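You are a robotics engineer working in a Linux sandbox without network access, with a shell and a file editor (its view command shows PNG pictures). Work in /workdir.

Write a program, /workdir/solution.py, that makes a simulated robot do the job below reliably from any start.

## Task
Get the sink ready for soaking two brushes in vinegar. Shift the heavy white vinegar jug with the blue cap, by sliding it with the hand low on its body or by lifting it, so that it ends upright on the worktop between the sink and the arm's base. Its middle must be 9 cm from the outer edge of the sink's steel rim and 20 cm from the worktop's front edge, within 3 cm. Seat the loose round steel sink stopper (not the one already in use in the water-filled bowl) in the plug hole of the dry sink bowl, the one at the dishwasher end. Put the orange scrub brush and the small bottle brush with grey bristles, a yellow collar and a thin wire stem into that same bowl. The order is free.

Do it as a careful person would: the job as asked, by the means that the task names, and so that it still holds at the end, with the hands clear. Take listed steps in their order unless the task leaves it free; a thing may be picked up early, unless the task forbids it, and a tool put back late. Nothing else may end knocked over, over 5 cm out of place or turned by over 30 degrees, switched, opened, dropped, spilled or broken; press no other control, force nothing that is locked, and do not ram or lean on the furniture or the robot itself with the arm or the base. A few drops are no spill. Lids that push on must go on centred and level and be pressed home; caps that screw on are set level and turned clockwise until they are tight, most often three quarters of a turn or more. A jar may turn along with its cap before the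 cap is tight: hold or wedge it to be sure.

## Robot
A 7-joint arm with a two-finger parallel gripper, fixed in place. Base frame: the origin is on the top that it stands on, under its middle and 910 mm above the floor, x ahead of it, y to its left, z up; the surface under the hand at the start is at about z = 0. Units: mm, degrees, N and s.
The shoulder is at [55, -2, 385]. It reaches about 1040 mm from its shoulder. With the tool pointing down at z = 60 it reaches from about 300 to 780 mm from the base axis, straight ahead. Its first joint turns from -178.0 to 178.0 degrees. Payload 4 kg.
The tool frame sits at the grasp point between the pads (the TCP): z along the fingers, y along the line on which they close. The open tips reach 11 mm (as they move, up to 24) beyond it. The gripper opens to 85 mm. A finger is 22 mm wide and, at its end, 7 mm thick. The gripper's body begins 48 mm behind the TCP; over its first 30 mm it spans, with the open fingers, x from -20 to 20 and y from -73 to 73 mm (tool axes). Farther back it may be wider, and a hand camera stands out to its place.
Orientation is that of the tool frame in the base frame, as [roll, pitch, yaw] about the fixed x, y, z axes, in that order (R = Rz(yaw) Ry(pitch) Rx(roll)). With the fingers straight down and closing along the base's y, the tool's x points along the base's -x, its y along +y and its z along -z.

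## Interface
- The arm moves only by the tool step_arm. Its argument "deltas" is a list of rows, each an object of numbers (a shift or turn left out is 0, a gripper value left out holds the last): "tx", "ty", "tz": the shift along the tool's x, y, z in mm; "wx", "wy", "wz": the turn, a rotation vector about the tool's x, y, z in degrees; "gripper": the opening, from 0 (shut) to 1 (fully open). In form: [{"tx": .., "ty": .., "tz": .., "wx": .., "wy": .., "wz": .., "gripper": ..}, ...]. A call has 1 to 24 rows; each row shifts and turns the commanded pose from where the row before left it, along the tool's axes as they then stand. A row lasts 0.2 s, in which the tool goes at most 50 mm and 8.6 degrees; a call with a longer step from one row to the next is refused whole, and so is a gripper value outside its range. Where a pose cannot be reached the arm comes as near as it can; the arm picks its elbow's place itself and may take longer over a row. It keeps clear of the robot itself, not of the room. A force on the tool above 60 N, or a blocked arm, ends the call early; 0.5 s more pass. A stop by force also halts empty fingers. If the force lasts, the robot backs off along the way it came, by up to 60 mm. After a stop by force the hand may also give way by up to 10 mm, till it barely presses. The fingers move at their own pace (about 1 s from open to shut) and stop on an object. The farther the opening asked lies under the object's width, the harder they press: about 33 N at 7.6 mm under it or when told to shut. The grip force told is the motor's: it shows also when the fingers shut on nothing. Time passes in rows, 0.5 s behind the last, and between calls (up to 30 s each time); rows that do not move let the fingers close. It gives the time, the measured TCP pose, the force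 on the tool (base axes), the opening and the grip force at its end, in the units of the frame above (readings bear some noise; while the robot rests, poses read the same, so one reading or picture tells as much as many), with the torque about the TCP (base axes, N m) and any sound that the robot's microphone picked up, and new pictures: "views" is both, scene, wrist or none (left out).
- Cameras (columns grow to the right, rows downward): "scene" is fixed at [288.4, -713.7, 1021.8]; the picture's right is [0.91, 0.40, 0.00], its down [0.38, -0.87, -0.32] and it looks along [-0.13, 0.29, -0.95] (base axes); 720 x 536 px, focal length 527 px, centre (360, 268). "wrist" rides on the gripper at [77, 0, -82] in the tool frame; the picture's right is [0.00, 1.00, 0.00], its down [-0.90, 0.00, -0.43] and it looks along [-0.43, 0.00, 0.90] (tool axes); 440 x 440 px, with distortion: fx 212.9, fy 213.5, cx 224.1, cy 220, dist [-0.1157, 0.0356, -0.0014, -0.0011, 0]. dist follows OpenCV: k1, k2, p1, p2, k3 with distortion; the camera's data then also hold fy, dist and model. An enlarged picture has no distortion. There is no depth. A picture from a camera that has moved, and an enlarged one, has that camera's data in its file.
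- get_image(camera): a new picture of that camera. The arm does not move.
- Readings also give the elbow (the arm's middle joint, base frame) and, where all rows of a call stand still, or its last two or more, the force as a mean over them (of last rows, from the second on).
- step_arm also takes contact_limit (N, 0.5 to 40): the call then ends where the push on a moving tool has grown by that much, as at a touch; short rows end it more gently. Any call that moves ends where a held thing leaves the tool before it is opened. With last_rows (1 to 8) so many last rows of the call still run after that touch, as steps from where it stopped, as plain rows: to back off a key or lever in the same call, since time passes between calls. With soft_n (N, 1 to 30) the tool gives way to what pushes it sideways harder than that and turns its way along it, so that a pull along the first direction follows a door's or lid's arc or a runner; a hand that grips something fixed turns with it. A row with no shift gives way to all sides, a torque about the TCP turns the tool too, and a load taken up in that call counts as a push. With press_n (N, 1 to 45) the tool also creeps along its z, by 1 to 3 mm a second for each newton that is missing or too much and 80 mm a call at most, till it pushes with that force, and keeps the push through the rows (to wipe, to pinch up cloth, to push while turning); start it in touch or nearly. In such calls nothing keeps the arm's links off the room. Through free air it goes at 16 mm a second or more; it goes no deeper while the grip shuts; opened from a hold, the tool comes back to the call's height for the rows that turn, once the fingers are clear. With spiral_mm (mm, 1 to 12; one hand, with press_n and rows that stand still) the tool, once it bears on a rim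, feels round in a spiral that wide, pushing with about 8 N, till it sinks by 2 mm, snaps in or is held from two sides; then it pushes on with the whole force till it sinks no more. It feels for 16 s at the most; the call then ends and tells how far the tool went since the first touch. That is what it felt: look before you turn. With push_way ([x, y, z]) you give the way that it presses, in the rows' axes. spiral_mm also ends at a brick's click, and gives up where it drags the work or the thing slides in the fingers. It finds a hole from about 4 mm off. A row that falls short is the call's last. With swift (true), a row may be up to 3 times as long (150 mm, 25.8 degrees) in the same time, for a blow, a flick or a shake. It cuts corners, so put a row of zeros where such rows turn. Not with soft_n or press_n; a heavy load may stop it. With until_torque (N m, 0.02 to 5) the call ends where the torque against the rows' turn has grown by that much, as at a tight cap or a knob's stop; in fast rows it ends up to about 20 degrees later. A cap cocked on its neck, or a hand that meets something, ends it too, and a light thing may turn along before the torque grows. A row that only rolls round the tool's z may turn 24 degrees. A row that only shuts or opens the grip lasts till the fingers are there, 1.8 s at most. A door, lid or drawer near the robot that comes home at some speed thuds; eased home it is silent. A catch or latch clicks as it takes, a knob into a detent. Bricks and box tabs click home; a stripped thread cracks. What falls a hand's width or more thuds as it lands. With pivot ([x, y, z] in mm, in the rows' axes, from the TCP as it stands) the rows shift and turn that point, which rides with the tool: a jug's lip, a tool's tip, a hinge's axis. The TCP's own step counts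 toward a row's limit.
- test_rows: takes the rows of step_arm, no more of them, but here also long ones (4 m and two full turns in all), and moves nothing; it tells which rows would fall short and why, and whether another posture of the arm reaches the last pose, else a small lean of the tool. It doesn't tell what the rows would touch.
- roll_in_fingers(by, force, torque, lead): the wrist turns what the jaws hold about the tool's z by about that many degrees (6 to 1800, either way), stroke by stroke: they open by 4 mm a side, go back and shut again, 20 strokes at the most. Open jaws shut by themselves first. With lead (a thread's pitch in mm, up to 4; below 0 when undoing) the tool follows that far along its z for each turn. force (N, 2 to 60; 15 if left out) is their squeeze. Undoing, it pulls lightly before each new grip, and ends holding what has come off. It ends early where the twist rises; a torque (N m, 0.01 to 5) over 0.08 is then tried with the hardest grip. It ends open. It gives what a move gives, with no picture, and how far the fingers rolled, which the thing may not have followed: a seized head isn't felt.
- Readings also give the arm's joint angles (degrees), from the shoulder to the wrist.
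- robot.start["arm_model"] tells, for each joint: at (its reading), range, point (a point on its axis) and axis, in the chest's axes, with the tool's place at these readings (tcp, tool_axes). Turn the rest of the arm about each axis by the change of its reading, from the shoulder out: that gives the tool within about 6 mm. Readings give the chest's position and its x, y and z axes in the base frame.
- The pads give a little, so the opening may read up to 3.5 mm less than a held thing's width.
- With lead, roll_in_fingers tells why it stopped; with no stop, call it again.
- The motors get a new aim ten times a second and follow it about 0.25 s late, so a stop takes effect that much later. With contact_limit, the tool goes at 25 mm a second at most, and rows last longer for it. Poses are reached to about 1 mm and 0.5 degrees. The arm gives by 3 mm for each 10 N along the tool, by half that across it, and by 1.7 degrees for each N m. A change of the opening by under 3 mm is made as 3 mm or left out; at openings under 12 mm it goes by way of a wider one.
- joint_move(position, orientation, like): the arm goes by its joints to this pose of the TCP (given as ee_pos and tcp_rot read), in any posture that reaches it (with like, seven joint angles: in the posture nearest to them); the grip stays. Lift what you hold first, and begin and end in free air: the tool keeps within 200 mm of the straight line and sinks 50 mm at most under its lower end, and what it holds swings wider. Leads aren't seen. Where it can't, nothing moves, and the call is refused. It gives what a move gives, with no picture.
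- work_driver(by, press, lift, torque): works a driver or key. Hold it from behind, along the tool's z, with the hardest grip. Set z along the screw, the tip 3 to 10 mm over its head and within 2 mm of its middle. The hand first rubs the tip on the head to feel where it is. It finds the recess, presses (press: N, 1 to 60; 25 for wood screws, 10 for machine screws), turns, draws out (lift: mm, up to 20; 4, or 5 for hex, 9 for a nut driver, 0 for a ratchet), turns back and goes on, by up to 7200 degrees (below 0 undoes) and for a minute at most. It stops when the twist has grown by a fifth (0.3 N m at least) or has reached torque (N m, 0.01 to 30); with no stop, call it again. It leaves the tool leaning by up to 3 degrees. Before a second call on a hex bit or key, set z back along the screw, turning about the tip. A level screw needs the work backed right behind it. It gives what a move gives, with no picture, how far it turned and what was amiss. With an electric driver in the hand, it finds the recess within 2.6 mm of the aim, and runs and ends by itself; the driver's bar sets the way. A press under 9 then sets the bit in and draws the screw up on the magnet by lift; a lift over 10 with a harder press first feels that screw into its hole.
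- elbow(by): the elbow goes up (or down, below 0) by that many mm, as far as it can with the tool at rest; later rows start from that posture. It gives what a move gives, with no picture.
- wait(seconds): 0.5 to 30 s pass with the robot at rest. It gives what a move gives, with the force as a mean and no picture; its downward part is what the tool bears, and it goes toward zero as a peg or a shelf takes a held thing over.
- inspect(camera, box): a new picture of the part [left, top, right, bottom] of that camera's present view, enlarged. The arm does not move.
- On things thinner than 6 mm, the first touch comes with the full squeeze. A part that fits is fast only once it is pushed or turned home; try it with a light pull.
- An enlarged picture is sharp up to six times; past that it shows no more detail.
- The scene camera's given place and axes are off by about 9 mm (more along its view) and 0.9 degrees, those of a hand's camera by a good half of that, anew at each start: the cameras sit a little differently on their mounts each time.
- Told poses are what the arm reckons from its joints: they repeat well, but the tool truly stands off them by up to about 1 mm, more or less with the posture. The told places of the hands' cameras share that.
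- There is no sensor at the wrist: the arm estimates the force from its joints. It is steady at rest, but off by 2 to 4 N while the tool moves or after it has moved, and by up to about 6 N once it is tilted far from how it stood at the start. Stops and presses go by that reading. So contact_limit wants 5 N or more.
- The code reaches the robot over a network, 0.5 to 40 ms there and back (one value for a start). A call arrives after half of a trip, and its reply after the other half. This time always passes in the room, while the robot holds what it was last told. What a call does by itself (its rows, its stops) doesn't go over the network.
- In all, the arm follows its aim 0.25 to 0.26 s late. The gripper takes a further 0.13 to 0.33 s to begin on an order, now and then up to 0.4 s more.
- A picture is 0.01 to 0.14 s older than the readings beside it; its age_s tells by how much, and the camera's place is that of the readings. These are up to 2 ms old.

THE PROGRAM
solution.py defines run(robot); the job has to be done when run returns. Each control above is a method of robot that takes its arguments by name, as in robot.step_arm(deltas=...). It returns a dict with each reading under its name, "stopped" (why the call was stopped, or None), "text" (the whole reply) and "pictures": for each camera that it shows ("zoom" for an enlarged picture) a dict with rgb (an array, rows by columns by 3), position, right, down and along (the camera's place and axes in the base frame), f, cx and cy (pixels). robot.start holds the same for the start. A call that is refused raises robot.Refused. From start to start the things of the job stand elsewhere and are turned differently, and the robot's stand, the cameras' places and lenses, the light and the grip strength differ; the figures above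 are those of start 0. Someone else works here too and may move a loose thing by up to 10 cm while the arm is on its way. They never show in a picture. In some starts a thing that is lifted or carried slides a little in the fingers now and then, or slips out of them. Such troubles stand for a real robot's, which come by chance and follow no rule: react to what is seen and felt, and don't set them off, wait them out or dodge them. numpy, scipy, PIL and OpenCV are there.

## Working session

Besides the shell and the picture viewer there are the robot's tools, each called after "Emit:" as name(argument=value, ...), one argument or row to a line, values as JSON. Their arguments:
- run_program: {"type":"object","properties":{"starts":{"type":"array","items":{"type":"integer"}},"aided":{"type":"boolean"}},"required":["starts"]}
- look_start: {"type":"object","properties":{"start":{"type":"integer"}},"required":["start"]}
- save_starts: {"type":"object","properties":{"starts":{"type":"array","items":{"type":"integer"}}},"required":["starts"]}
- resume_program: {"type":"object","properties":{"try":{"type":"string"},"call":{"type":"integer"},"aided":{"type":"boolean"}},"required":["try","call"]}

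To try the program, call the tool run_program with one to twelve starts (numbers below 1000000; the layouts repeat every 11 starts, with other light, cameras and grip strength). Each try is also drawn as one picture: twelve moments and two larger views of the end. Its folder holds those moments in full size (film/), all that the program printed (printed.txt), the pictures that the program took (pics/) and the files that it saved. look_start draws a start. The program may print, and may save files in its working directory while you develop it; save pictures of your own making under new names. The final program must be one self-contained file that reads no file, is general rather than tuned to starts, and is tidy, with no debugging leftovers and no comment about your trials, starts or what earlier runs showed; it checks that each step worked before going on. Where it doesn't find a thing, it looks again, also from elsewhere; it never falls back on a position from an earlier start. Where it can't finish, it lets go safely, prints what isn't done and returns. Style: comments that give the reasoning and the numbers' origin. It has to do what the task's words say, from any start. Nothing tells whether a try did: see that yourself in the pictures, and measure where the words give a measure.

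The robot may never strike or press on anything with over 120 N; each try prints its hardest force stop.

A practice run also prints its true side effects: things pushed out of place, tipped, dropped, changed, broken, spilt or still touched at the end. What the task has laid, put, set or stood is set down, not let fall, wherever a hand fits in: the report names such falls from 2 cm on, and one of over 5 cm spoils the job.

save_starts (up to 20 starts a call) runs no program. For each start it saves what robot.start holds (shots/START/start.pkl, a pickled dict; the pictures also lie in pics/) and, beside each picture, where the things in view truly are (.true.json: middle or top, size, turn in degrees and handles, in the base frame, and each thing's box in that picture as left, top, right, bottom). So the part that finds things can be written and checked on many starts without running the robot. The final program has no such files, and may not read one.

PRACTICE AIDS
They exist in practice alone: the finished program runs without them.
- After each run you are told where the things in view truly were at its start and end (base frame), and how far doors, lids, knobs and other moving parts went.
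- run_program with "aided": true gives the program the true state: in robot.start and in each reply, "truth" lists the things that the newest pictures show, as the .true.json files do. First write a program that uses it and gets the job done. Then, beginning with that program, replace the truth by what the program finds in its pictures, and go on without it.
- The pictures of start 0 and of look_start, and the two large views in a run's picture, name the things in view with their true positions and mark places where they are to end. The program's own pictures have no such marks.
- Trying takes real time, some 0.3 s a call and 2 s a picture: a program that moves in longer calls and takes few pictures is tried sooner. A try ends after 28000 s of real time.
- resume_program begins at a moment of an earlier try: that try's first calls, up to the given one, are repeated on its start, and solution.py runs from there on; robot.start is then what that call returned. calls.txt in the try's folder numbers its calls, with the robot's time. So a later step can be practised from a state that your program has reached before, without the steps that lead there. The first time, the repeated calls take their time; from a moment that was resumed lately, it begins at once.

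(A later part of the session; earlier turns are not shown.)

```bash
cd /workdir; wc -l src/*.py; cat build.sh; cat src/60_job.py
```

```text
   56 src/10_geometry.py
  143 src/20_arm.py
  146 src/25_room.py
   76 src/30_eye.py
   64 src/40_calib.py
  227 src/50_find.py
  404 src/60_job.py
 1116 total
#!/bin/bash
cd /workdir; cat src/[0-9]*.py "$@" > solution.py; python3 -m pyflakes solution.py 2>/dev/null; python3 -c "import ast;ast.parse(open('solution.py').read())"
class Thing(NamedTuple):
    """What is known of a thing beforehand: its make, not its place. Lengths in mm."""

    name: str
    see: Callable
    span: float  # the width of a picture that shows all that `see` needs
    height: float  # of the point that `see` gives, over the surface that the thing rests on
    width: float  # the opening that is read when it is held
    gape: float  # the opening to come down with; the neighbours leave little more
    depth: float  # how far the fingertips go past the point
    body: tuple  # balls that cover it: (place along its bearing, radius)
    leans: tuple = (0,)  # of the hand, best first
    tips: tuple = (0,)
    leeway: float = 9.0  # stopped this far short of the aim, the fingers may still be round it
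    offset: float = 0.0  # from the point to the pads' middle, along the thing


# The arm reaches the bowl's floor only with the hand leaning, and a thing that is to lie level
# there must be picked up with that same lean. The stopper is held by its 16 mm ball knob.
STOPPER = Thing("sink stopper", see_stopper, 150, 14, 16.5, 28, -3, ((0, 41),), (18, 22, 15, 26))
# The caddy's lip stops one finger early, the more so the more the hand leans or tips.
SCRUB_BRUSH = Thing("scrub brush", see_scrub_brush, 220, 10, 23, 36, 4,
                    ((-28, 13), (0, 13), (28, 10), (56, 9), (85, 15), (113, 15)),
                    (10, 15, 20), (0, 6, -6), leeway=20)
# The pads are 22 mm wide and the bristles begin 13 mm from the collar's middle.
BOTTLE_BRUSH = Thing("bottle brush", see_bottle_brush, 230, 12, 7, 17, 8,
                     ((-46, 18), (-28, 18), (0, 4), (28, 4), (56, 4), (84, 4), (110, 4)),
                     (14, 19), (0, 6, -6, 12, -12), offset=10)
# The cap is 17 mm high; the fingertips go 6 mm past it and stay well over the jug's shoulder.
JUG = Thing("vinegar jug", see_jug, 200, 317, 46, 70, 23, ((0, 23),))

HOVER = 140.0  # from this far back along the tool, the camera sees a thing whole, over the fingers
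ATTEMPTS = 6


def tcp_for(thing, point, way, rot):
    """Where the TCP is when the thing is held at `point`."""
    tips = 24.0 - 13.0 * (thing.width / 85.0) ** 2  # they reach 24 mm past the TCP shut, 11 open
    return point + thing.offset * heading(way) + (thing.depth - tips) * rot[:, 2]


class Job:
    def __init__(self, robot):
        self.arm = Arm(robot)
        self.eye = Eye(self.arm)
        self.room = self.pilot = self.jug_goal = None
        self.last_seen = {}
        self.fallen = set()  # what has slipped out of the fingers, and is yet to be set down properly

    # ---- Getting to know the room

    def find_sink(self):
        """Finds the open plug hole from high up, starting where the fixed camera is aimed."""
        scene = View(self.arm.robot.start["pictures"]["scene"])
        way = bearing(scene.at_height(scene.centre, 0.0))
        # At this height the fingertips pass over anything that stands on a worktop.
        self.arm.unfold(420.0 * heading(way) + 450.0 * UP)
        for swing, radius in itertools.product((0, 15, -15), (420.0, 480.0)):
            pose = radius * heading(way + swing) + 450.0 * UP, hand(way + swing, 25)
            if not self.arm.by_joints(self.arm.chain.posture(*pose), pose):
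                raise Trouble(self.arm.stopped)
            for aside in (0, 15, -15):
                spot = 780.0 * heading(way + swing + aside) + Room.FLOOR * UP  # about the end of the arm's reach
                found = see_open_hole(self.eye.look(spot, 440.0), spot, 160.0)
                found = found and see_open_hole(self.eye.look(found[0], 200.0), found[0], 30.0)
                if found:
                    hole = found[0]
                    edges = edge_bearing(self.eye.look(), 0.85 * flat(hole))
                    return Room(hole, bearing(hole) + (edges - bearing(hole) + 45.0) % 90.0 - 45.0)
        raise Trouble("no open plug hole is in sight")

    def survey(self):
        """Calibrates the hand camera on the bare worktop, and measures the hole and the jug's goal."""
        self.room = room = self.find_sink()
        self.pilot = Pilot(self.arm, room)
        self.search(JUG)
        rough_goal = room.point(Room.ROUGH_RIM - 90.0, Room.ROUGH_FRONT - 200.0)
        corner = room.point(Room.ROUGH_RIM - 70.0, Room.ROUGH_FRONT - 150.0)
        views = []
        for skew in (0.0, 25.0, -25.0):
            # The camera's seat on the hand shows only in views that differ in turn, lean and distance.
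            for distance, facing, lean, tip in ((480, 0, 10, 0), (490, -70, 5, 0), (500, 70, 5, 0), (480, 0, -10, 0),
                                                (600, 0, 12, 14), (500, 0, 12, -16)):
                rot = hand(bearing(corner) + facing + skew, lean, tip)
                pos = self.eye.pose_for(corner, distance, rot)
                if self.pilot.is_free(pos, rot):
                    self.pilot.go(pos, rot)
                    views.append(self.eye.look(corner, 440.0))
            mount = fit_mount(views, corner) if len(views) > 3 else None
            rim = worktop_end(views, rough_goal, room.along)
            front = worktop_end(views, corner, room.along + 90.0)
            if mount is not None and rim is not None and front is not None:
                break
        else:
            raise Trouble("the sink's rim and the worktop's edge cannot be measured")
        self.eye.mount = mount
        # The task's measures: 9 cm from the rim's outer edge and 20 cm from the front edge.
        # That edge has a rounded nose, 10 mm wide, which shows no speckle.
        self.jug_goal = room.point(room.local(rim)[0] - 90.0, room.local(front)[1] + 10.0 - 200.0)
        for side in (0, 1, -1):
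            view = self.view_of(room.hole, 320.0, 190.0, side)
            found = view and see_flange(view, room.hole, 35.0)
            if found:
                room.hole = found[0]
                return
        raise Trouble("the plug hole is not seen from close by")

    # ---- Looking for things

    def view_of(self, point, distance, span, side=0):
        """An enlarged view from as nearly straight above as the room allows; `side` moves the standpoint."""
        poses = itertools.product((0, 60, 120, 200), (10, 18, 26, 2), (0, 30, -30, 60, -60))
        for extra, lean, facing in sorted(poses, key=lambda p: p[0] + 8 * abs(p[1] - 10) + abs(p[2])):
            rot = hand(bearing(point) + facing, lean, 14.0 * side)
            pos = self.eye.pose_for(point, distance + extra, rot)
            if self.pilot.is_free(pos, rot):
                self.pilot.go(pos, rot)
                return self.eye.look(point, span)
        return None

    def search(self, thing):
        """Looks where the thing was last, then all over the worktop and the bowl, then again from the sides."""
        room = self.room
        if thing is JUG:
            spots = [room.point(ahead, aside) for ahead, aside in ((-380, 60), (-300, -80), (-480, 0))]
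            distance, span, reach = 260.0, 450.0, 170.0
        else:
            spots = [room.point(ahead, aside) for aside in (-180, -10, 160) for ahead in (-290, -440)]
            spots += [room.point(ahead, aside, Room.FLOOR) for aside in (60, -90) for ahead in (-50, 70)]
            distance, span, reach = 420.0, 320.0, 110.0
        if thing in self.last_seen:
            last = flat(self.last_seen[thing]) + room.surface(self.last_seen[thing]) * UP
            spots = sorted(spots + [last], key=lambda spot: np.linalg.norm(flat(spot - last)))
        for side, spot in itertools.product((0, 1, -1), spots):
            near = spot + thing.height * UP
            view = self.view_of(near, distance, span, side)
            found = view and thing.see(view, near, reach)
            if found:
                # What is seen past the rim may lie on another surface than the one looked at.
                point = view.at_height(view.pixel(found[0]), room.surface(found[0]) + thing.height)
                self.note(thing, point)
                return point, found[1]
        raise Trouble("it is nowhere to be seen")

    def note(self, thing, point):
        self.last_seen[thing] = point
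        if thing is JUG:
            self.room.jug = point

    def take_aim(self, thing, point, way, rot):
        """Fixes the point from the hover, so that the newest look comes just before the grip.

        A low thing may lie on top of another; a look from the side, taken first, tells its height.
        """
        hover = tcp_for(thing, point, way, rot) - HOVER * rot[:, 2]
        # A step toward the camera's side would hide the thing behind the fingers.
        asides = (hover + rise * UP + (100.0 + rise / 4) * axis for rise in (0, 80, 160, 240)
                  for axis in (rot[:, 1], -rot[:, 1], -rot[:, 0]) if thing is not JUG)
        middle = point + np.mean([along for along, _ in thing.body]) * heading(way)
        sights = []
        for pos in [*itertools.islice((pos for pos in asides if self.pilot.is_free(pos, rot)), 1), hover]:
            self.pilot.go(pos, rot)
            view = self.eye.look(middle, thing.span)
            found = thing.see(view, point, 35.0)
            sights += [(view.pos, found[0])] if found else []
        if not found:
            raise Trouble("it is no longer where it was seen")
        height = self.room.surface(found[0]) + thing.height
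        if len(sights) == 2:
            fixed = crossing(sights)
            apart = max(np.linalg.norm(np.cross(unit(seen - camera), fixed - camera)) for camera, seen in sights)
            # The crossing is good to about 5 mm, unless the thing has moved between the looks.
            if apart < 2.5 and height + 8.0 < fixed[2] < height + 45.0:
                height = fixed[2]
        point = view.at_height(view.pixel(found[0]), height)
        self.note(thing, point)
        return point, found[1]

    # ---- Planning

    def fits(self, thing, point, way, rot):
        """Whether the arm can bring the hand down on, or with, a thing there.

        On straight moves the arm picks its elbow's place itself, so no swing of it is counted on.
        """
        stops = tcp_for(thing, point, way, rot) - np.array([0.0, HOVER / 2, HOVER])[:, None] * rot[:, 2]
        return (self.arm.chain.reaches(stops[0], rot)
                and all(self.pilot.hand_gaps(stop, rot, thing.gape, tips=False)[0] > 3.0 for stop in stops)
                and all(self.pilot.posture(stop, rot, [0.0]) is not None for stop in stops[::2]))

    def grips(self, thing, point, way):
        """Possible grips as (cost, twist, lean, tip), best first: upright, yet tipped away from what is near."""
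        def cost(twist, lean, tip):
            rot = hand(way + twist, lean, tip)
            gap, clutter = self.pilot.hand_gaps(tcp_for(thing, point, way, rot), rot, thing.gape, tips=False)
            return (0.05 * abs(twist) + 4 * thing.leans.index(lean) + 0.4 * abs(tip)
                    - min(gap, 25.0) - 0.5 * min(clutter, 15.0))

        twists = range(-90, 91, 15) if thing is STOPPER else (0, 180)
        grips = sorted((cost(*grip), *grip) for grip in itertools.product(twists, thing.leans, thing.tips))
        return (grip for grip in grips if self.fits(thing, point, way, hand(way + grip[1], *grip[2:])))

    def plan(self, thing, point, way, places):
        """The best pair of a grip and one of the places (point, bearing, cost).

        Returns the tool's orientation for the grip, and its pose at the place.
        """
        best, choice = np.inf, None
        for grip_cost, twist, lean, tip in self.grips(thing, point, way):
            if grip_cost + min(cost for _, _, cost in places) > best - 3.0:
                break
            # The farther the hand faces from straight out, the less its lean helps the arm to reach.
            # A few degrees more lean let a brush down on one end first, which does no harm.
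            options = [(grip_cost + cost + 0.03 * abs(wrap(place_way + twist - bearing(place))) + 0.5 * extra,
                        place, place_way, extra)
                       for place, place_way, cost in places for extra in ((0,) if thing is STOPPER else (0, 5))]
            for cost, place, place_way, extra in sorted(options, key=lambda option: option[0]):
                if cost >= best:
                    break
                rot = hand(place_way + twist, lean + extra)
                if self.fits(thing, place, place_way, rot):
                    best, choice = cost, (hand(way + twist, lean, tip), tcp_for(thing, place, place_way, rot), rot)
        if choice is None:
            raise Trouble("no grip suits both where it lies and where it is to go")
        return choice

    def free_places(self, brush):
        """Places on the bowl's flat floor, costed by how near the brush would come to anything there."""
        room, middle = self.room, self.room.point(0.0, 0.0, Room.FLOOR + brush.height)
        view = self.view_of(middle, 440.0, 380.0)
        if view is None:
            raise Trouble("the bowl cannot be looked into")
        plan = Plan(view, middle, 220.0)
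        image = np.log(plan.rgb.astype(np.float32) + 20.0)
        # Bare steel shades off smoothly; anything that lies on it has a sharp outline.
        sharp = np.abs(blur(image, 1.0) - blur(image, 2.5)).max(axis=-1) > 0.06
        flange = np.abs(np.linalg.norm(plan.grid - middle, axis=-1) - 54.0) < 12.0  # it is flush with the floor
        taken = (sharp | ~plan.valid) & ~flange & (room.inside_bowl(plan.grid) > Room.FILLET + 10.0)
        room_left = ndimage.distance_transform_edt(~taken) * plan.pitch
        along, radii = np.array(brush.body + ((brush.offset, brush.gape / 2 + 8.0),)).T  # with the fingers
        points = level_grid(middle, 170.0, 10.0, room.along).reshape(-1, 3)
        places = []
        for way in room.along + np.arange(0, 360, 15):
            body = points[:, None] + along[:, None] * heading(way)
            cells = (body - plan.grid[0, 0]) / plan.pitch
            spare = ndimage.map_coordinates(room_left, [cells[..., 1], cells[..., 0]], order=0) - radii
            inside = room.inside_bowl(body) - radii - Room.FILLET
            # Laid along the floor's edge, it leaves the most room for the next.
            costs = np.maximum(8.0 - spare, 0.0).sum(axis=1) + 0.1 * inside.mean(axis=1)
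            on_floor = inside.min(axis=1) > 0
            places += [(point, way, cost) for point, cost in zip(points[on_floor], costs[on_floor])]
        return places

    # ---- Handling

    def feel_down(self, pos, way_down, beyond, limit=6.0):
        """Goes to `pos` and up to `beyond` it, slowly at the end, till it touches. Returns how far short it ended."""
        arm = self.arm
        if arm.line(pos - 20.0 * way_down, contact_limit=limit + 4.0):
            arm.line(pos + beyond * way_down, step=2.5, contact_limit=limit)
        if arm.dropped:
            raise Trouble("it slipped out of the fingers")
        return (pos - arm.pos) @ way_down

    def holds(self, thing):
        return not self.arm.dropped and self.arm.opening > thing.width - 8.0

    def back_off(self):
        self.arm.line(self.arm.pos - HOVER * self.arm.rot[:, 2])

    def release(self, thing):
        self.pilot.load = []
        self.arm.grip(thing.gape)
        self.back_off()

    def grasp(self, thing, point, way, rot):
        """Takes a last aim, comes down and shuts the fingers. Returns the thing's point and bearing."""
        arm = self.arm
        arm.grip(thing.gape)
        point, seen_way = self.take_aim(thing, point, way, rot)
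        if thing in (SCRUB_BRUSH, BOTTLE_BRUSH):
            if abs(wrap(seen_way - way)) > 15.0:
                raise Trouble("it lies otherwise than it was seen")
            rot, way = turn(UP, wrap(seen_way - way)) @ rot, seen_way
        pos = tcp_for(thing, point, way, rot)
        # Low things are gripped as deep as the fingers can go, so these feel for what lies beneath.
        if (not arm.line(pos - 80.0 * rot[:, 2], rot, contact_limit=10.0)
                or self.feel_down(pos, rot[:, 2], 0.0 if thing is JUG else 7.0) > thing.leeway):
            self.back_off()
            raise Trouble("the fingers met something on the way down")
        arm.grip(0.0)
        for _ in range(3):
            # Too wide a reading: a finger has slid past a lip or wire, and pinches that as well.
            if arm.opening > thing.width + 1.2:
                arm.grip(thing.gape)
                arm.line(arm.pos - 2.5 * rot[:, 2])
                arm.grip(0.0)
        if not (self.holds(thing) and 2.0 < arm.opening < thing.width + 3.0):
            self.release(thing)
            raise Trouble("the fingers did not shut on it")
        return point, seen_way

    def move_to_bowl(self, thing, point, way, places):
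        arm, pilot = self.arm, self.pilot
        rot, place, place_rot = self.plan(thing, point, way, places)
        point, way = self.grasp(thing, point, way, rot)
        picked = arm.pos, arm.rot
        pilot.load = [(*(point + along * heading(way) - arm.pos) @ arm.rot, radius) for along, radius in thing.body]
        try:
            if not (arm.line(arm.pos - 90.0 * arm.rot[:, 2], step=12.0) and self.holds(thing)):
                raise Trouble(arm.stopped or "it slipped out of the fingers")
            pilot.go(place - HOVER * place_rot[:, 2], place_rot)
            # The last stretch is straight down, so that nothing is dragged over the steel.
            arm.line(place + 45.0 * UP, contact_limit=10.0)
            if arm.stopped or self.feel_down(place, -UP, 12.0, 10.0 if thing is STOPPER else 6.0) > 40.0:
                raise Trouble(arm.stopped)
        except Trouble:
            if self.holds(thing):
                self.put_back(*picked)
            raise
        finally:
            self.fallen = self.fallen - {thing} if self.holds(thing) else self.fallen | {thing}
            self.note(thing, arm.pos)
            self.release(thing)

    def put_back(self, pos, rot):
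        """Sets the load down where it was taken from, which is known to be free."""
        self.back_off()
        self.pilot.go(pos - 90.0 * rot[:, 2], rot)
        self.feel_down(pos, rot[:, 2], 3.0)

    def shift_jug(self, cap, handle):
        arm = self.arm
        # With the pads toward and away from the handle, the handle's weight cannot swing the jug.
        way = min((handle + 90, handle - 90), key=lambda facing: abs(wrap(facing - bearing(cap))))
        cap, _ = self.grasp(JUG, cap, way, hand(way))  # the handle was seen better from straight above
        rest = arm.pos + flat(self.jug_goal - jug_middle(cap, handle))
        try:
            # The arm gives 3 mm under it. Carried 12 mm over the worktop, it stays on its feet if it slips.
            if arm.line(arm.pos + 15.0 * UP, step=4.0):
                arm.line(rest + 13.0 * UP, contact_limit=12.0)
            if not self.holds(JUG):
                raise Trouble("it slipped out of the fingers")
            self.feel_down(flat(arm.pos) + rest[2] * UP, -UP, 4.0, 14.0)
        finally:
            self.note(JUG, flat(arm.pos) + JUG.height * UP)
            self.release(JUG)

    # ---- The steps

    def stopper_is_seated(self):
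        """Seated, its rim lies 3 mm under the bowl's floor, with 4 mm of play in the flange."""
        hole = self.room.hole
        view = self.view_of(hole, 320.0, 190.0)
        found = view and see_stopper(view, hole - 3.0 * UP, 20.0)
        return bool(found) and np.linalg.norm(flat(found[0] - hole)) < 6.0

    def attend_to(self, thing, may_move):
        """Looks whether the thing is where it belongs, and says so; if it is not, has one go at it."""
        settled = not (may_move and thing in self.fallen)
        if thing is STOPPER and settled and self.stopper_is_seated():
            return True
        point, way = self.search(thing)
        if thing is JUG and np.linalg.norm(flat(jug_middle(point, way) - self.jug_goal)) < 12.0:
            return True
        in_bowl = self.room.surface(point) < 0
        if thing in (SCRUB_BRUSH, BOTTLE_BRUSH) and settled and in_bowl:
            return True
        if may_move and thing is JUG:
            self.shift_jug(point, way)
        elif may_move and thing is STOPPER:
            # It is round, so the hand may face whichever way is easiest.
            hole = self.room.hole
            seats = [(hole - 3.0 * UP, bearing(hole) + turned, 0.0) for turned in range(-135, 136, 15)]
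            self.move_to_bowl(thing, point, bearing(point), seats)
        elif may_move:
            self.move_to_bowl(thing, point, way, [(point, way, 0.0)] if in_bowl else self.free_places(thing))
        return False

    def finish(self, thing):
        for left in range(ATTEMPTS, -1, -1):
            try:
                if self.attend_to(thing, may_move=left > 0):
                    return True
            except Trouble as trouble:
                print(f"The {thing.name}: {trouble}.")
        return False


def jug_middle(cap, handle):
    """The body's middle is under the cap and the outline's 22 mm toward the handle; halfway serves for both."""
    return cap + 11.0 * heading(handle)


def run(robot):
    job = Job(robot)
    try:
        job.survey()
    except Trouble as trouble:
        print(f"Nothing is done: {trouble}.")
        return
    # The stopper goes in while the hole is free. The jug comes last: at its goal it is in the forearm's way.
    undone = [thing.name for thing in (STOPPER, SCRUB_BRUSH, BOTTLE_BRUSH, JUG) if not job.finish(thing)]
    print(f"Not in place: {', '.join(undone)}." if undone else "All is in place.")
```

```bash
cd /workdir; cat src/10_geometry.py src/20_arm.py
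```

```text
import itertools
from typing import Callable, NamedTuple

import cv2
import numpy as np
from scipy import ndimage
from scipy.optimize import least_squares
from scipy.spatial.transform import Rotation

UP = np.array([0.0, 0.0, 1.0])


class Trouble(Exception):
    """A step cannot be finished; the message says why."""


def unit(vector):
    return np.asarray(vector, float) / np.linalg.norm(vector)


def flat(point):
    return np.array([point[0], point[1], 0.0])


def heading(degrees):
    return np.array([np.cos(np.radians(degrees)), np.sin(np.radians(degrees)), 0.0])


def bearing(vector):
    return np.degrees(np.arctan2(vector[1], vector[0]))


def wrap(degrees):
    return (degrees + 180.0) % 360.0 - 180.0


def turn(axis, degrees):
    return cv2.Rodrigues(np.asarray(axis, float) * np.radians(degrees))[0]


def turn_between(a, b):
    """Rotation vector (degrees, in a's axes) that takes orientation a to b."""
    return Rotation.from_matrix(a.T @ b).as_rotvec(degrees=True)


def hand(facing, lean=0.0, tip=0.0):
    """Tool orientation with the camera's side facing that bearing.

    tip swings the fingertips from straight down toward the tool's -y;
    lean then swings them toward the camera's side.
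    """
    x = heading(facing)
    upright = np.column_stack([x, np.cross(-UP, x), -UP])
    return upright @ turn([1, 0, 0], tip) @ turn([0, 1, 0], lean)


class Chain:
    """The arm's kinematics, built from the model that the robot tells."""

    def __init__(self, start):
        model, chest = start["arm_model"], np.array(start["chest position"])
        self.at = np.array(model["at"])
        self.points = np.array(model["point"]) + chest
        self.axes = np.array([unit(axis) for axis in model["axis"]])
        self.tcp = np.array(model["tcp"]) + chest
        self.tool = np.array(model["tool_axes"]).T
        # Shoulder to wrist, with the elbow still bent by some 25 degrees.
        self.stretch = 0.975 * np.linalg.norm(np.diff(self.points[[1, 3, 5]], axis=0), axis=1).sum()
        self.hand_length = np.linalg.norm(self.tcp - self.points[5])
        # 3 degrees inside the stops, so that small corrections stay possible.
        self.low, self.high = (np.array(model["range"]) + [3.0, -3.0]).T

    def forward(self, joints):
        """TCP position, tool orientation, and a point on each joint's axis and its direction."""
        rot, shift, points, axes = np.eye(3), np.zeros(3), [], []
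        for point, axis, angle in zip(self.points, self.axes, joints - self.at):
            points.append(rot @ point + shift)
            axes.append(rot @ axis)
            step = turn(axis, angle)
            shift, rot = shift + rot @ (point - step @ point), rot @ step
        return rot @ self.tcp + shift, rot @ self.tool, np.array(points), np.array(axes)

    def reaches(self, pos, rot):
        shoulder = flat(self.points[0]) + self.points[1, 2] * UP
        return np.linalg.norm(pos - self.hand_length * rot[:, 2] - shoulder) < self.stretch

    def posture(self, pos, rot, swing=0.0):
        """Elbow-up joint angles for a pose, or None; swing, the third joint's angle, leans the elbow aside."""
        if not self.reaches(pos, rot):
            return None
        way = bearing(pos - self.hand_length * rot[:, 2] - self.points[0])
        joints, free = np.array([way, 35, swing, 80, 0, 55, wrap(bearing(rot[:, 0]) - way)]), np.arange(7) != 2
        for _ in range(30):  # damped Newton steps; a radian of the tool's turn counts as 200 mm
            now, turned, points, axes = self.forward(joints)
            miss = np.r_[pos - now, 200.0 * cv2.Rodrigues(rot @ turned.T)[0].ravel()]
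            if np.linalg.norm(miss) < 0.5:
                return joints if joints[5] > 5.0 else None  # a straight wrist would spin round
            effect = np.c_[np.cross(axes, now - points), 200.0 * axes][free]
            step = np.degrees(np.linalg.solve(effect @ effect.T + 25.0 * np.eye(6), effect @ miss))
            joints[free] += step * min(1.0, 25.0 / np.abs(step).max())
            joints = np.clip(joints, self.low, self.high)
        return None

    def nearby(self, pos, joints):
        """The least change of joints that has the fingers pointing down at pos, or None."""
        def miss(trial):
            now, turned = self.forward(trial)[:2]
            return np.r_[now - pos, 200.0 * (turned[:, 2] + UP), 0.01 * (trial - joints)]
        fit = least_squares(miss, np.clip(joints, self.low + 0.1, self.high - 0.1),
                            bounds=(self.low, self.high), ftol=1e-3, max_nfev=40)
        return fit.x if np.linalg.norm(fit.fun[:6]) < 1.5 else None


class Arm:
    """Moves in absolute terms, and keeps the newest readings."""

    def __init__(self, robot):
        self.robot = robot
        self.chain = Chain(robot.start)
        self._note(robot.start)

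    def _note(self, reply):
        self.pos = np.array(reply["ee_pos"], float)
        self.rot = Rotation.from_euler("xyz", reply["tcp_rot"], degrees=True).as_matrix()
        self.joints = np.array(reply["joint angles"], float)
        self.force = np.array(reply["ft_force"], float)
        self.opening = float(reply["grip_width"])
        self.stopped = reply["stopped"]
        self.dropped = "left the tool" in (self.stopped or "")

    def line(self, pos, rot=None, step=25.0, **options):
        """Straight move in rows of `step` mm. True unless something stopped it."""
        twist = turn_between(self.rot, self.rot if rot is None else rot)
        count = int(max(np.linalg.norm(pos - self.pos) / step, np.linalg.norm(twist) / 6.0)) + 1
        shift, axes, rows = (pos - self.pos) / count, self.rot, []
        for _ in range(count):
            values = np.r_[axes.T @ shift, twist / count]
            rows.append(dict(zip(("tx", "ty", "tz", "wx", "wy", "wz"), values.tolist())))
            axes = axes @ turn(twist, 1.0 / count)
        for first in range(0, count, 24):
            self._note(self.robot.step_arm(deltas=rows[first:first + 24], **options))
            if self.stopped:
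                return False
        return True

    def by_joints(self, goal, pose=None):
        """Follows the straight line in joint space, in hops too short to stray from it."""
        start = self.joints
        count = int(np.max(np.abs(goal - start) / [30, 30, 40, 30, 60, 40, 100])) + 1
        for hop in range(1, count + 1):
            joints = start + (goal - start) * hop / count
            pos, rot = pose if pose and hop == count else self.chain.forward(joints)[:2]
            angles = Rotation.from_matrix(rot).as_euler("xyz", degrees=True)
            try:
                self._note(self.robot.joint_move(position=pos.tolist(), orientation=angles.tolist(),
                                                 like=joints.tolist()))
            except self.robot.Refused:
                self.line(pos, rot)  # over so short a hop the straight line is much the same way
            if self.stopped:
                return False
        return True

    def grip(self, opening):
        self._note(self.robot.step_arm(deltas=[{"gripper": opening / 85.0}]))

    def rise_to(self, hub):
        """Takes the hand to `hub` in whatever posture the arm has. True unless something stopped it."""
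        # Far from the hub the hand may start at a wall cabinet's edge, near it beside the jug. So it
        # first goes level, but not within 250 mm of the hub, and then rises slantwise.
        rise, toward = max(0.0, 400.0 - self.pos[2]), flat(hub - self.pos)
        away = max(np.linalg.norm(toward), 1.0)
        level = np.clip(away - 250.0, 0.0, 60.0)
        corners = [self.pos + toward * level / away, self.pos + toward * min(1.0, (level + rise) / away) + rise * UP]
        for goal in corners + [hub]:
            count = int(np.ceil((np.linalg.norm(goal - self.pos) - 3.0) / 150.0))
            for pos in np.linspace(self.pos, goal, count + 1)[1:]:
                joints = self.chain.nearby(pos, self.joints)
                if joints is None or not self.by_joints(joints):
                    return False
        return True

    def unfold(self, hub):
        """From any start, brings the hand to `hub` in the plain elbow-up posture."""
        onward = 30.0 * np.sign(wrap(bearing(hub) - bearing(self.pos)))
        if not any(self.rise_to(hub) for _ in range(3)):
            raise Trouble("the arm cannot leave its start")
        plain = self.chain.posture(hub, hand(bearing(hub)))
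        legs = [plain]
        if self.joints[5] < 0:
            # A wrist bent over backward is straightened, rolled round and bent again. That
            # needs room, so the arm first turns farther from what cramped it at the start.
            aside = plain + [onward, 0, 0, 0, 0, 0, 0]
            legs = [np.r_[self.joints[0] + onward, self.joints[1:]],
                    np.r_[aside[:4], self.joints[4], 0.0, self.joints[6]],
                    np.r_[aside[:5], 0.0, aside[6]], aside, plain]
        if not all(self.by_joints(leg) for leg in legs):
            raise Trouble("the arm was stopped while it unfolded")
```

```bash
cd /workdir; cat src/25_room.py src/30_eye.py src/40_calib.py
```

```text
def box_gap(points, low, high):
    """Distance of points from a box, below 0 inside it."""
    beyond = np.maximum(np.asarray(low) - points, points - np.asarray(high))
    return np.linalg.norm(np.maximum(beyond, 0.0), axis=-1) + np.minimum(beyond.max(axis=-1), 0.0)


class Room:
    """The fixtures that the arm must keep off, hung on the plug hole as the camera finds it.

    The sink's frame has its origin over the hole at worktop height; its first axis runs along
    the worktop away from the arm and its second toward the front edge. Sizes in that frame
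    were measured on this make of sink and tap, from pictures redrawn to scale.
    """

    FLOOR = -159.0
    WALL = -335.0
    FILLET = 55.0  # the floor is flat from this far inside the bowl's opening
    ROUGH_RIM, ROUGH_FRONT = -200.0, 300.0  # only to aim the camera by; both are then measured

    def __init__(self, hole, along):
        self.hole, self.along, self.jug = hole, along, None
        self.axes = np.array([heading(along), heading(along + 90), UP])

    def point(self, ahead, aside, z=0.0):
        return flat(self.hole) + np.array([ahead, aside, z]) @ self.axes

    def local(self, points):
        return (points - flat(self.hole)) @ self.axes.T

    def inside_bowl(self, points):
        """How far points lie inside the bowl's opening: 372 by 430 mm, with corners of 90 mm radius."""
        return 90.0 - box_gap(self.local(points)[..., :2], [-85, -145], [107, 105])

    def surface(self, point):
        return self.FLOOR if self.inside_bowl(point) > 0 else 0.0

    def gaps(self, points):
        """Distance from the nearest of worktop, bowl, wall, tap, wall cabinet and jug."""
        local, z = self.local(points), points[:, 2]
        inside = self.inside_bowl(points) + 0.15 * np.minimum(z, 0.0)  # the bowl's walls slope inward
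        sink = np.where(z > 0, np.hypot(z, np.maximum(inside, 0.0)), np.minimum(inside, z - self.FLOOR))
        gaps = [sink, local[:, 1] - self.WALL, box_gap(local, [5, self.WALL, 145], [300, -30, 900]),
                box_gap(local, [-2000, self.WALL, 490], [-665, -15, 2000])]
        if self.jug is not None:
            # Its handle stands out 92 mm up to a height of 270; above that there is only the cap.
            polar = np.column_stack([np.linalg.norm(flat(self.jug) - points * [1, 1, 0], axis=1), z])
            gaps += [box_gap(polar, [-92, -200], [92, 270]), box_gap(polar, [-25, 0], [25, self.jug[2]])]
        return np.min(gaps, axis=0)

    def clutter_gaps(self, points):
        """Distance from the strip along the wall where bottles and tall brushes are kept."""
        return box_gap(self.local(points)[:, 1:], [-900, -200], [self.WALL + 90, 270])


class Pilot:
    """Chooses postures and ways that keep the arm, the hand and its load off the room."""

    # Balls (x, y, z, radius in tool axes) round the palm, the wrist, the camera and its fittings.
    BODY = [(0, 0, -75, 40), (0, 0, -120, 46), (0, 0, -170, 46), (0, 0, -220, 46), (0, 0, -265, 46),
            (0, 0, -309, 60), (85, 0, -95, 22), (58, 28, -160, 25), (58, -28, -160, 25), (-58, 0, -90, 26)]

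    def __init__(self, arm, room):
        self.arm, self.room = arm, room
        self.load = []  # balls round what the hand carries
        self.shunned = []  # postures on the way to which the arm met something

    def hand_balls(self, pos, rot, opening, tips=True):
        """World centres and radii. Without `tips`, the parts that are meant to come close are left out."""
        finger = [(opening / 2 + 14, -20, 14), (48 + opening / 8, -62, 17)] + tips * [(opening / 2 + 4, 12, 12)]
        balls = np.array(self.BODY + [(0, side * y, z, radius) for y, z, radius in finger for side in (-1, 1)]
                         + tips * self.load, float)
        return pos + balls[:, :3] @ rot.T, balls[:, 3]

    def hand_gaps(self, pos, rot, opening, tips=True):
        """The hand's distance from the fixtures, and from the clutter along the wall."""
        centres, radii = self.hand_balls(pos, rot, opening, tips)
        return np.min(self.room.gaps(centres) - radii), np.min(self.room.clutter_gaps(centres) - radii)

    def link_gap(self, joints):
        shoulder, elbow, wrist = self.arm.chain.forward(joints)[2][[1, 3, 5]]
        centres = np.r_[np.linspace(shoulder, elbow, 12)[2:], np.linspace(elbow, wrist, 9)]
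        # The links are 47 mm in radius, and pass each other side by side at the elbow.
        radii = np.maximum(47.0, 72.0 - 0.25 * np.linalg.norm(centres - elbow, axis=1))
        return np.min(self.room.gaps(centres) - radii)

    def posture(self, pos, rot, swings=(0.0, 20.0, -20.0, 35.0, -35.0)):
        """Joint angles with the links 12 mm clear, the elbow swung aside if need be; or None."""
        for swing in swings:
            joints = self.arm.chain.posture(pos, rot, swing)
            if joints is None and swing == 0.0:
                break
            # Lower than -10 degrees at the shoulder, the arm folds back too near its own base.
            if (joints is not None and joints[1] > -10.0 and self.link_gap(joints) > 12.0
                    and all(np.abs(joints - other)[:4].max() > 8.0 for other in self.shunned)):
                return joints
        return None

    def is_free(self, pos, rot):
        return min(self.hand_gaps(pos, rot, self.arm.opening)) > 15.0 and self.posture(pos, rot) is not None

    def shortfall(self, stations):
        """By how much the way through these postures fails to keep 15 mm off; at its ends it need only gain room."""
        path = np.concatenate([np.linspace(a, b, int(np.abs(b - a).max() / 3.0) + 8)
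                               for a, b in zip(stations, stations[1:])])
        poses = [self.arm.chain.forward(joints)[:2] for joints in path]
        gaps = np.array([(*self.hand_gaps(*pose, self.arm.opening), self.link_gap(joints))
                         for pose, joints in zip(poses, path)])
        gone = np.cumsum(np.r_[0.0, np.abs(np.diff(path, axis=0)).max(axis=1)])[:, None]
        needed = np.minimum(15.0, np.minimum(gaps[0] + 0.3 * gone, gaps[-1] + 0.3 * (gone[-1] - gone)))
        return np.max(needed - gaps)

    def detours(self, pos, rot):
        """Lists of poses to pass through: none, then ever higher ones over the bowl's near edge."""
        yield []
        here, turned = self.arm.pos, self.arm.rot
        for z in (100.0, 180.0, 280.0, 400.0):
            rise = [(flat(here) + max(z, here[2]) * UP, turned)]
            sink = [(flat(pos) + max(z, pos[2]) * UP, rot)]
            for middle in (self.room.point(Room.ROUGH_RIM, aside, z) for aside in (0.0, 60.0)):
                yield from ([(middle, rot)], [(middle, turned), (middle, rot)],
                            rise + [(middle, turned), (middle, rot)] + sink)
            yield rise + sink

    def route(self, pos, rot):
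        """The first way that is clear, or else the least cramped one, as pairs of posture and pose."""
        least, best = 10.0, None
        for detour in self.detours(pos, rot):
            poses = detour + [(pos, rot)]
            stations = [self.posture(*pose) for pose in poses]
            if all(joints is not None for joints in stations):
                shortfall = self.shortfall([self.arm.joints] + stations)
                if shortfall < least:
                    least, best = shortfall, list(zip(stations, poses))
                if shortfall < 3.0:
                    break
        if best is None:
            raise Trouble("there is no clear way")
        return best

    def go(self, pos, rot):
        for joints, pose in self.route(pos, rot):
            if not self.arm.by_joints(joints, pose):
                self.shunned += [] if self.arm.dropped else [joints]
                raise Trouble(self.arm.stopped)


class View:
    """One undistorted picture with its camera. `mount` corrects the told pose:
    a turn (degrees) and a shift (mm), both in the camera's own axes."""

    def __init__(self, picture, mount=np.zeros(6)):
        self.rgb = np.asarray(picture["rgb"], np.uint8)
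        self.f, self.centre = picture["f"], np.array([picture["cx"], picture["cy"]])
        self.told_pos = np.array(picture["position"], float)
        self.told_rot = np.column_stack([picture["right"], picture["down"], picture["along"]])
        self.remount(mount)

    def remount(self, mount):
        self.pos = self.told_pos + self.told_rot @ mount[3:]
        self.rot = self.told_rot @ turn(mount[:3], 1.0)

    def pixel(self, points):
        local = (points - self.pos) @ self.rot
        return self.centre + self.f * local[..., :2] / np.maximum(local[..., 2:], 1.0)

    def ray(self, pixels):
        slope = (np.asarray(pixels, float) - self.centre) / self.f
        return np.concatenate([slope, np.ones_like(slope[..., :1])], axis=-1) @ self.rot.T

    def at_height(self, pixels, z):
        ray = self.ray(pixels)
        return self.pos + ray * (z - self.pos[2]) / ray[..., 2:]

    def sample(self, points, image=None):
        """What the picture shows at these world points (a 2-D array of them)."""
        pixels = (self.pixel(points) - 0.5).astype(np.float32)
        return cv2.remap(self.rgb if image is None else image, pixels, None, cv2.INTER_LINEAR)

    def sees(self, points):
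        """Which points are in the picture and above the fingers, which rise to 7 degrees under its axis."""
        x, y = np.moveaxis(self.pixel(points), -1, 0)
        bottom = min(self.rgb.shape[0] - 2, self.centre[1] + 0.12 * self.f)
        return (x > 2) & (x < self.rgb.shape[1] - 2) & (y > 2) & (y < bottom)


def level_grid(centre, half, pitch, facing=0.0):
    """Points of a level square round `centre`; columns run along `facing`, rows to its left."""
    steps = np.arange(-half, half + pitch / 2, pitch)
    return centre + steps[None, :, None] * heading(facing) + steps[:, None, None] * heading(facing + 90)


class Eye:
    """The hand camera."""

    def __init__(self, arm):
        self.arm, self.mount = arm, np.zeros(6)
        lens = arm.robot.start["pictures"]["wrist"]
        told = View(lens)
        self.size, self.f, self.centre = told.rgb.shape[0], told.f, told.centre
        self.barrel = lens["dist"][:2]
        self.offset = arm.rot.T @ (told.pos - arm.pos)
        self.axes = arm.rot.T @ told.rot

    def pose_for(self, point, distance, rot):
        """TCP position from which the point is seen 15 degrees over the camera's axis, clear of the fingers."""
        sight = rot @ self.axes @ unit([0.0, -np.tan(np.radians(15.0)), 1.0])
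        return point - distance * sight - rot @ self.offset

    def look(self, point=None, span=None):
        """The whole view, or an enlarged part of it that is `span` mm wide at `point`."""
        half, middle = self.size / 2, np.full(2, self.size / 2)
        if point is not None:
            local = (self.arm.rot.T @ (point - self.arm.pos) - self.offset) @ self.axes
            slope = local[:2] / local[2]
            square = min(slope @ slope, 1.5)
            middle = self.centre + self.f * slope * (1 + self.barrel[0] * square + self.barrel[1] * square ** 2)
            half = np.clip(self.f * span / 2 / local[2], self.size / 12, self.size / 2)
            middle = np.clip(middle, half, self.size - half)
        box = [int(edge) for edge in np.r_[middle - half, middle + half]]
        return View(self.arm.robot.inspect(camera="wrist", box=box)["pictures"]["zoom"], self.mount)


def grey(rgb):
    return cv2.cvtColor(rgb, cv2.COLOR_RGB2GRAY).astype(np.float32)


def blur(image, sigma):
    return cv2.GaussianBlur(image, (0, 0), sigma)


def peak_offset(scores, row, column):
    """Sub-cell place (columns, rows) of a maximum, from parabolas through its neighbours."""
    def vertex(before, top, after):
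        return 0.5 * (before - after) / min(before - 2 * top + after, -1e-9)
    return np.array([vertex(*scores[row, column - 1:column + 2]), vertex(*scores[row - 1:row + 2, column])])


def speckle_matches(views, centre, reach):
    """Pixel pairs that show the same 28 mm patch of the worktop, found within `reach` mm."""
    grid, half = level_grid(centre, 200.0, 1.0), 14
    tops = [grey(view.sample(grid)) for view in views]
    tops = [blur(top, 0.7) - blur(top, 4.0) for top in tops]
    border = half + reach
    valid = [ndimage.minimum_filter(view.sees(grid), 2 * border + 1) for view in views]
    spots = range(border, len(grid) - border, 24)
    matches = []
    for a, b in itertools.combinations(range(len(views)), 2):
        pairs = []
        for row, column in itertools.product(spots, spots):
            if not (valid[a][row, column] and valid[b][row, column]):
                continue
            patch = tops[a][row - half:row + half + 1, column - half:column + half + 1]
            field = tops[b][row - border:row + border + 1, column - border:column + border + 1]
            scores = cv2.matchTemplate(field, patch, cv2.TM_CCOEFF_NORMED)
            _, best, _, (x, y) = cv2.minMaxLoc(scores)
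            if best < 0.6 or not (0 < x < 2 * reach and 0 < y < 2 * reach):
                continue
            # An edge matches all along itself; speckle matches in one place only.
            rivals = scores.copy()
            rivals[max(y - 3, 0):y + 4, max(x - 3, 0):x + 4] = -1
            if rivals.max() < best - 0.25:
                shift = np.r_[peak_offset(scores, y, x) + [x - reach, y - reach], 0.0]
                pairs.append([views[a].pixel(grid[row, column]), views[b].pixel(grid[row, column] + shift)])
        if pairs:
            matches.append((views[a], views[b], np.array(pairs)))
    return matches


def fit_mount(views, centre):
    """The camera's true seat on the hand: the one under which all views agree about the worktop."""
    def disagreement(mount):
        for view in views:
            view.remount(mount)
        gaps = [a.at_height(pairs[:, 0], 0.0) - b.at_height(pairs[:, 1], 0.0) for a, b, pairs in matches]
        return np.concatenate(gaps)[:, :2].ravel()

    mount = np.zeros(6)
    for reach in (26, 8):  # told poses are some 5 mm and 0.5 degrees off, in two views at once
        matches = speckle_matches(views, centre, reach)
        if sum(len(pairs) for _, _, pairs in matches) < 60:
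            return None
        mount = least_squares(disagreement, mount, loss="soft_l1", f_scale=0.3).x
        error = np.median(np.abs(disagreement(mount)))
    return mount if error < 1.0 else None
```

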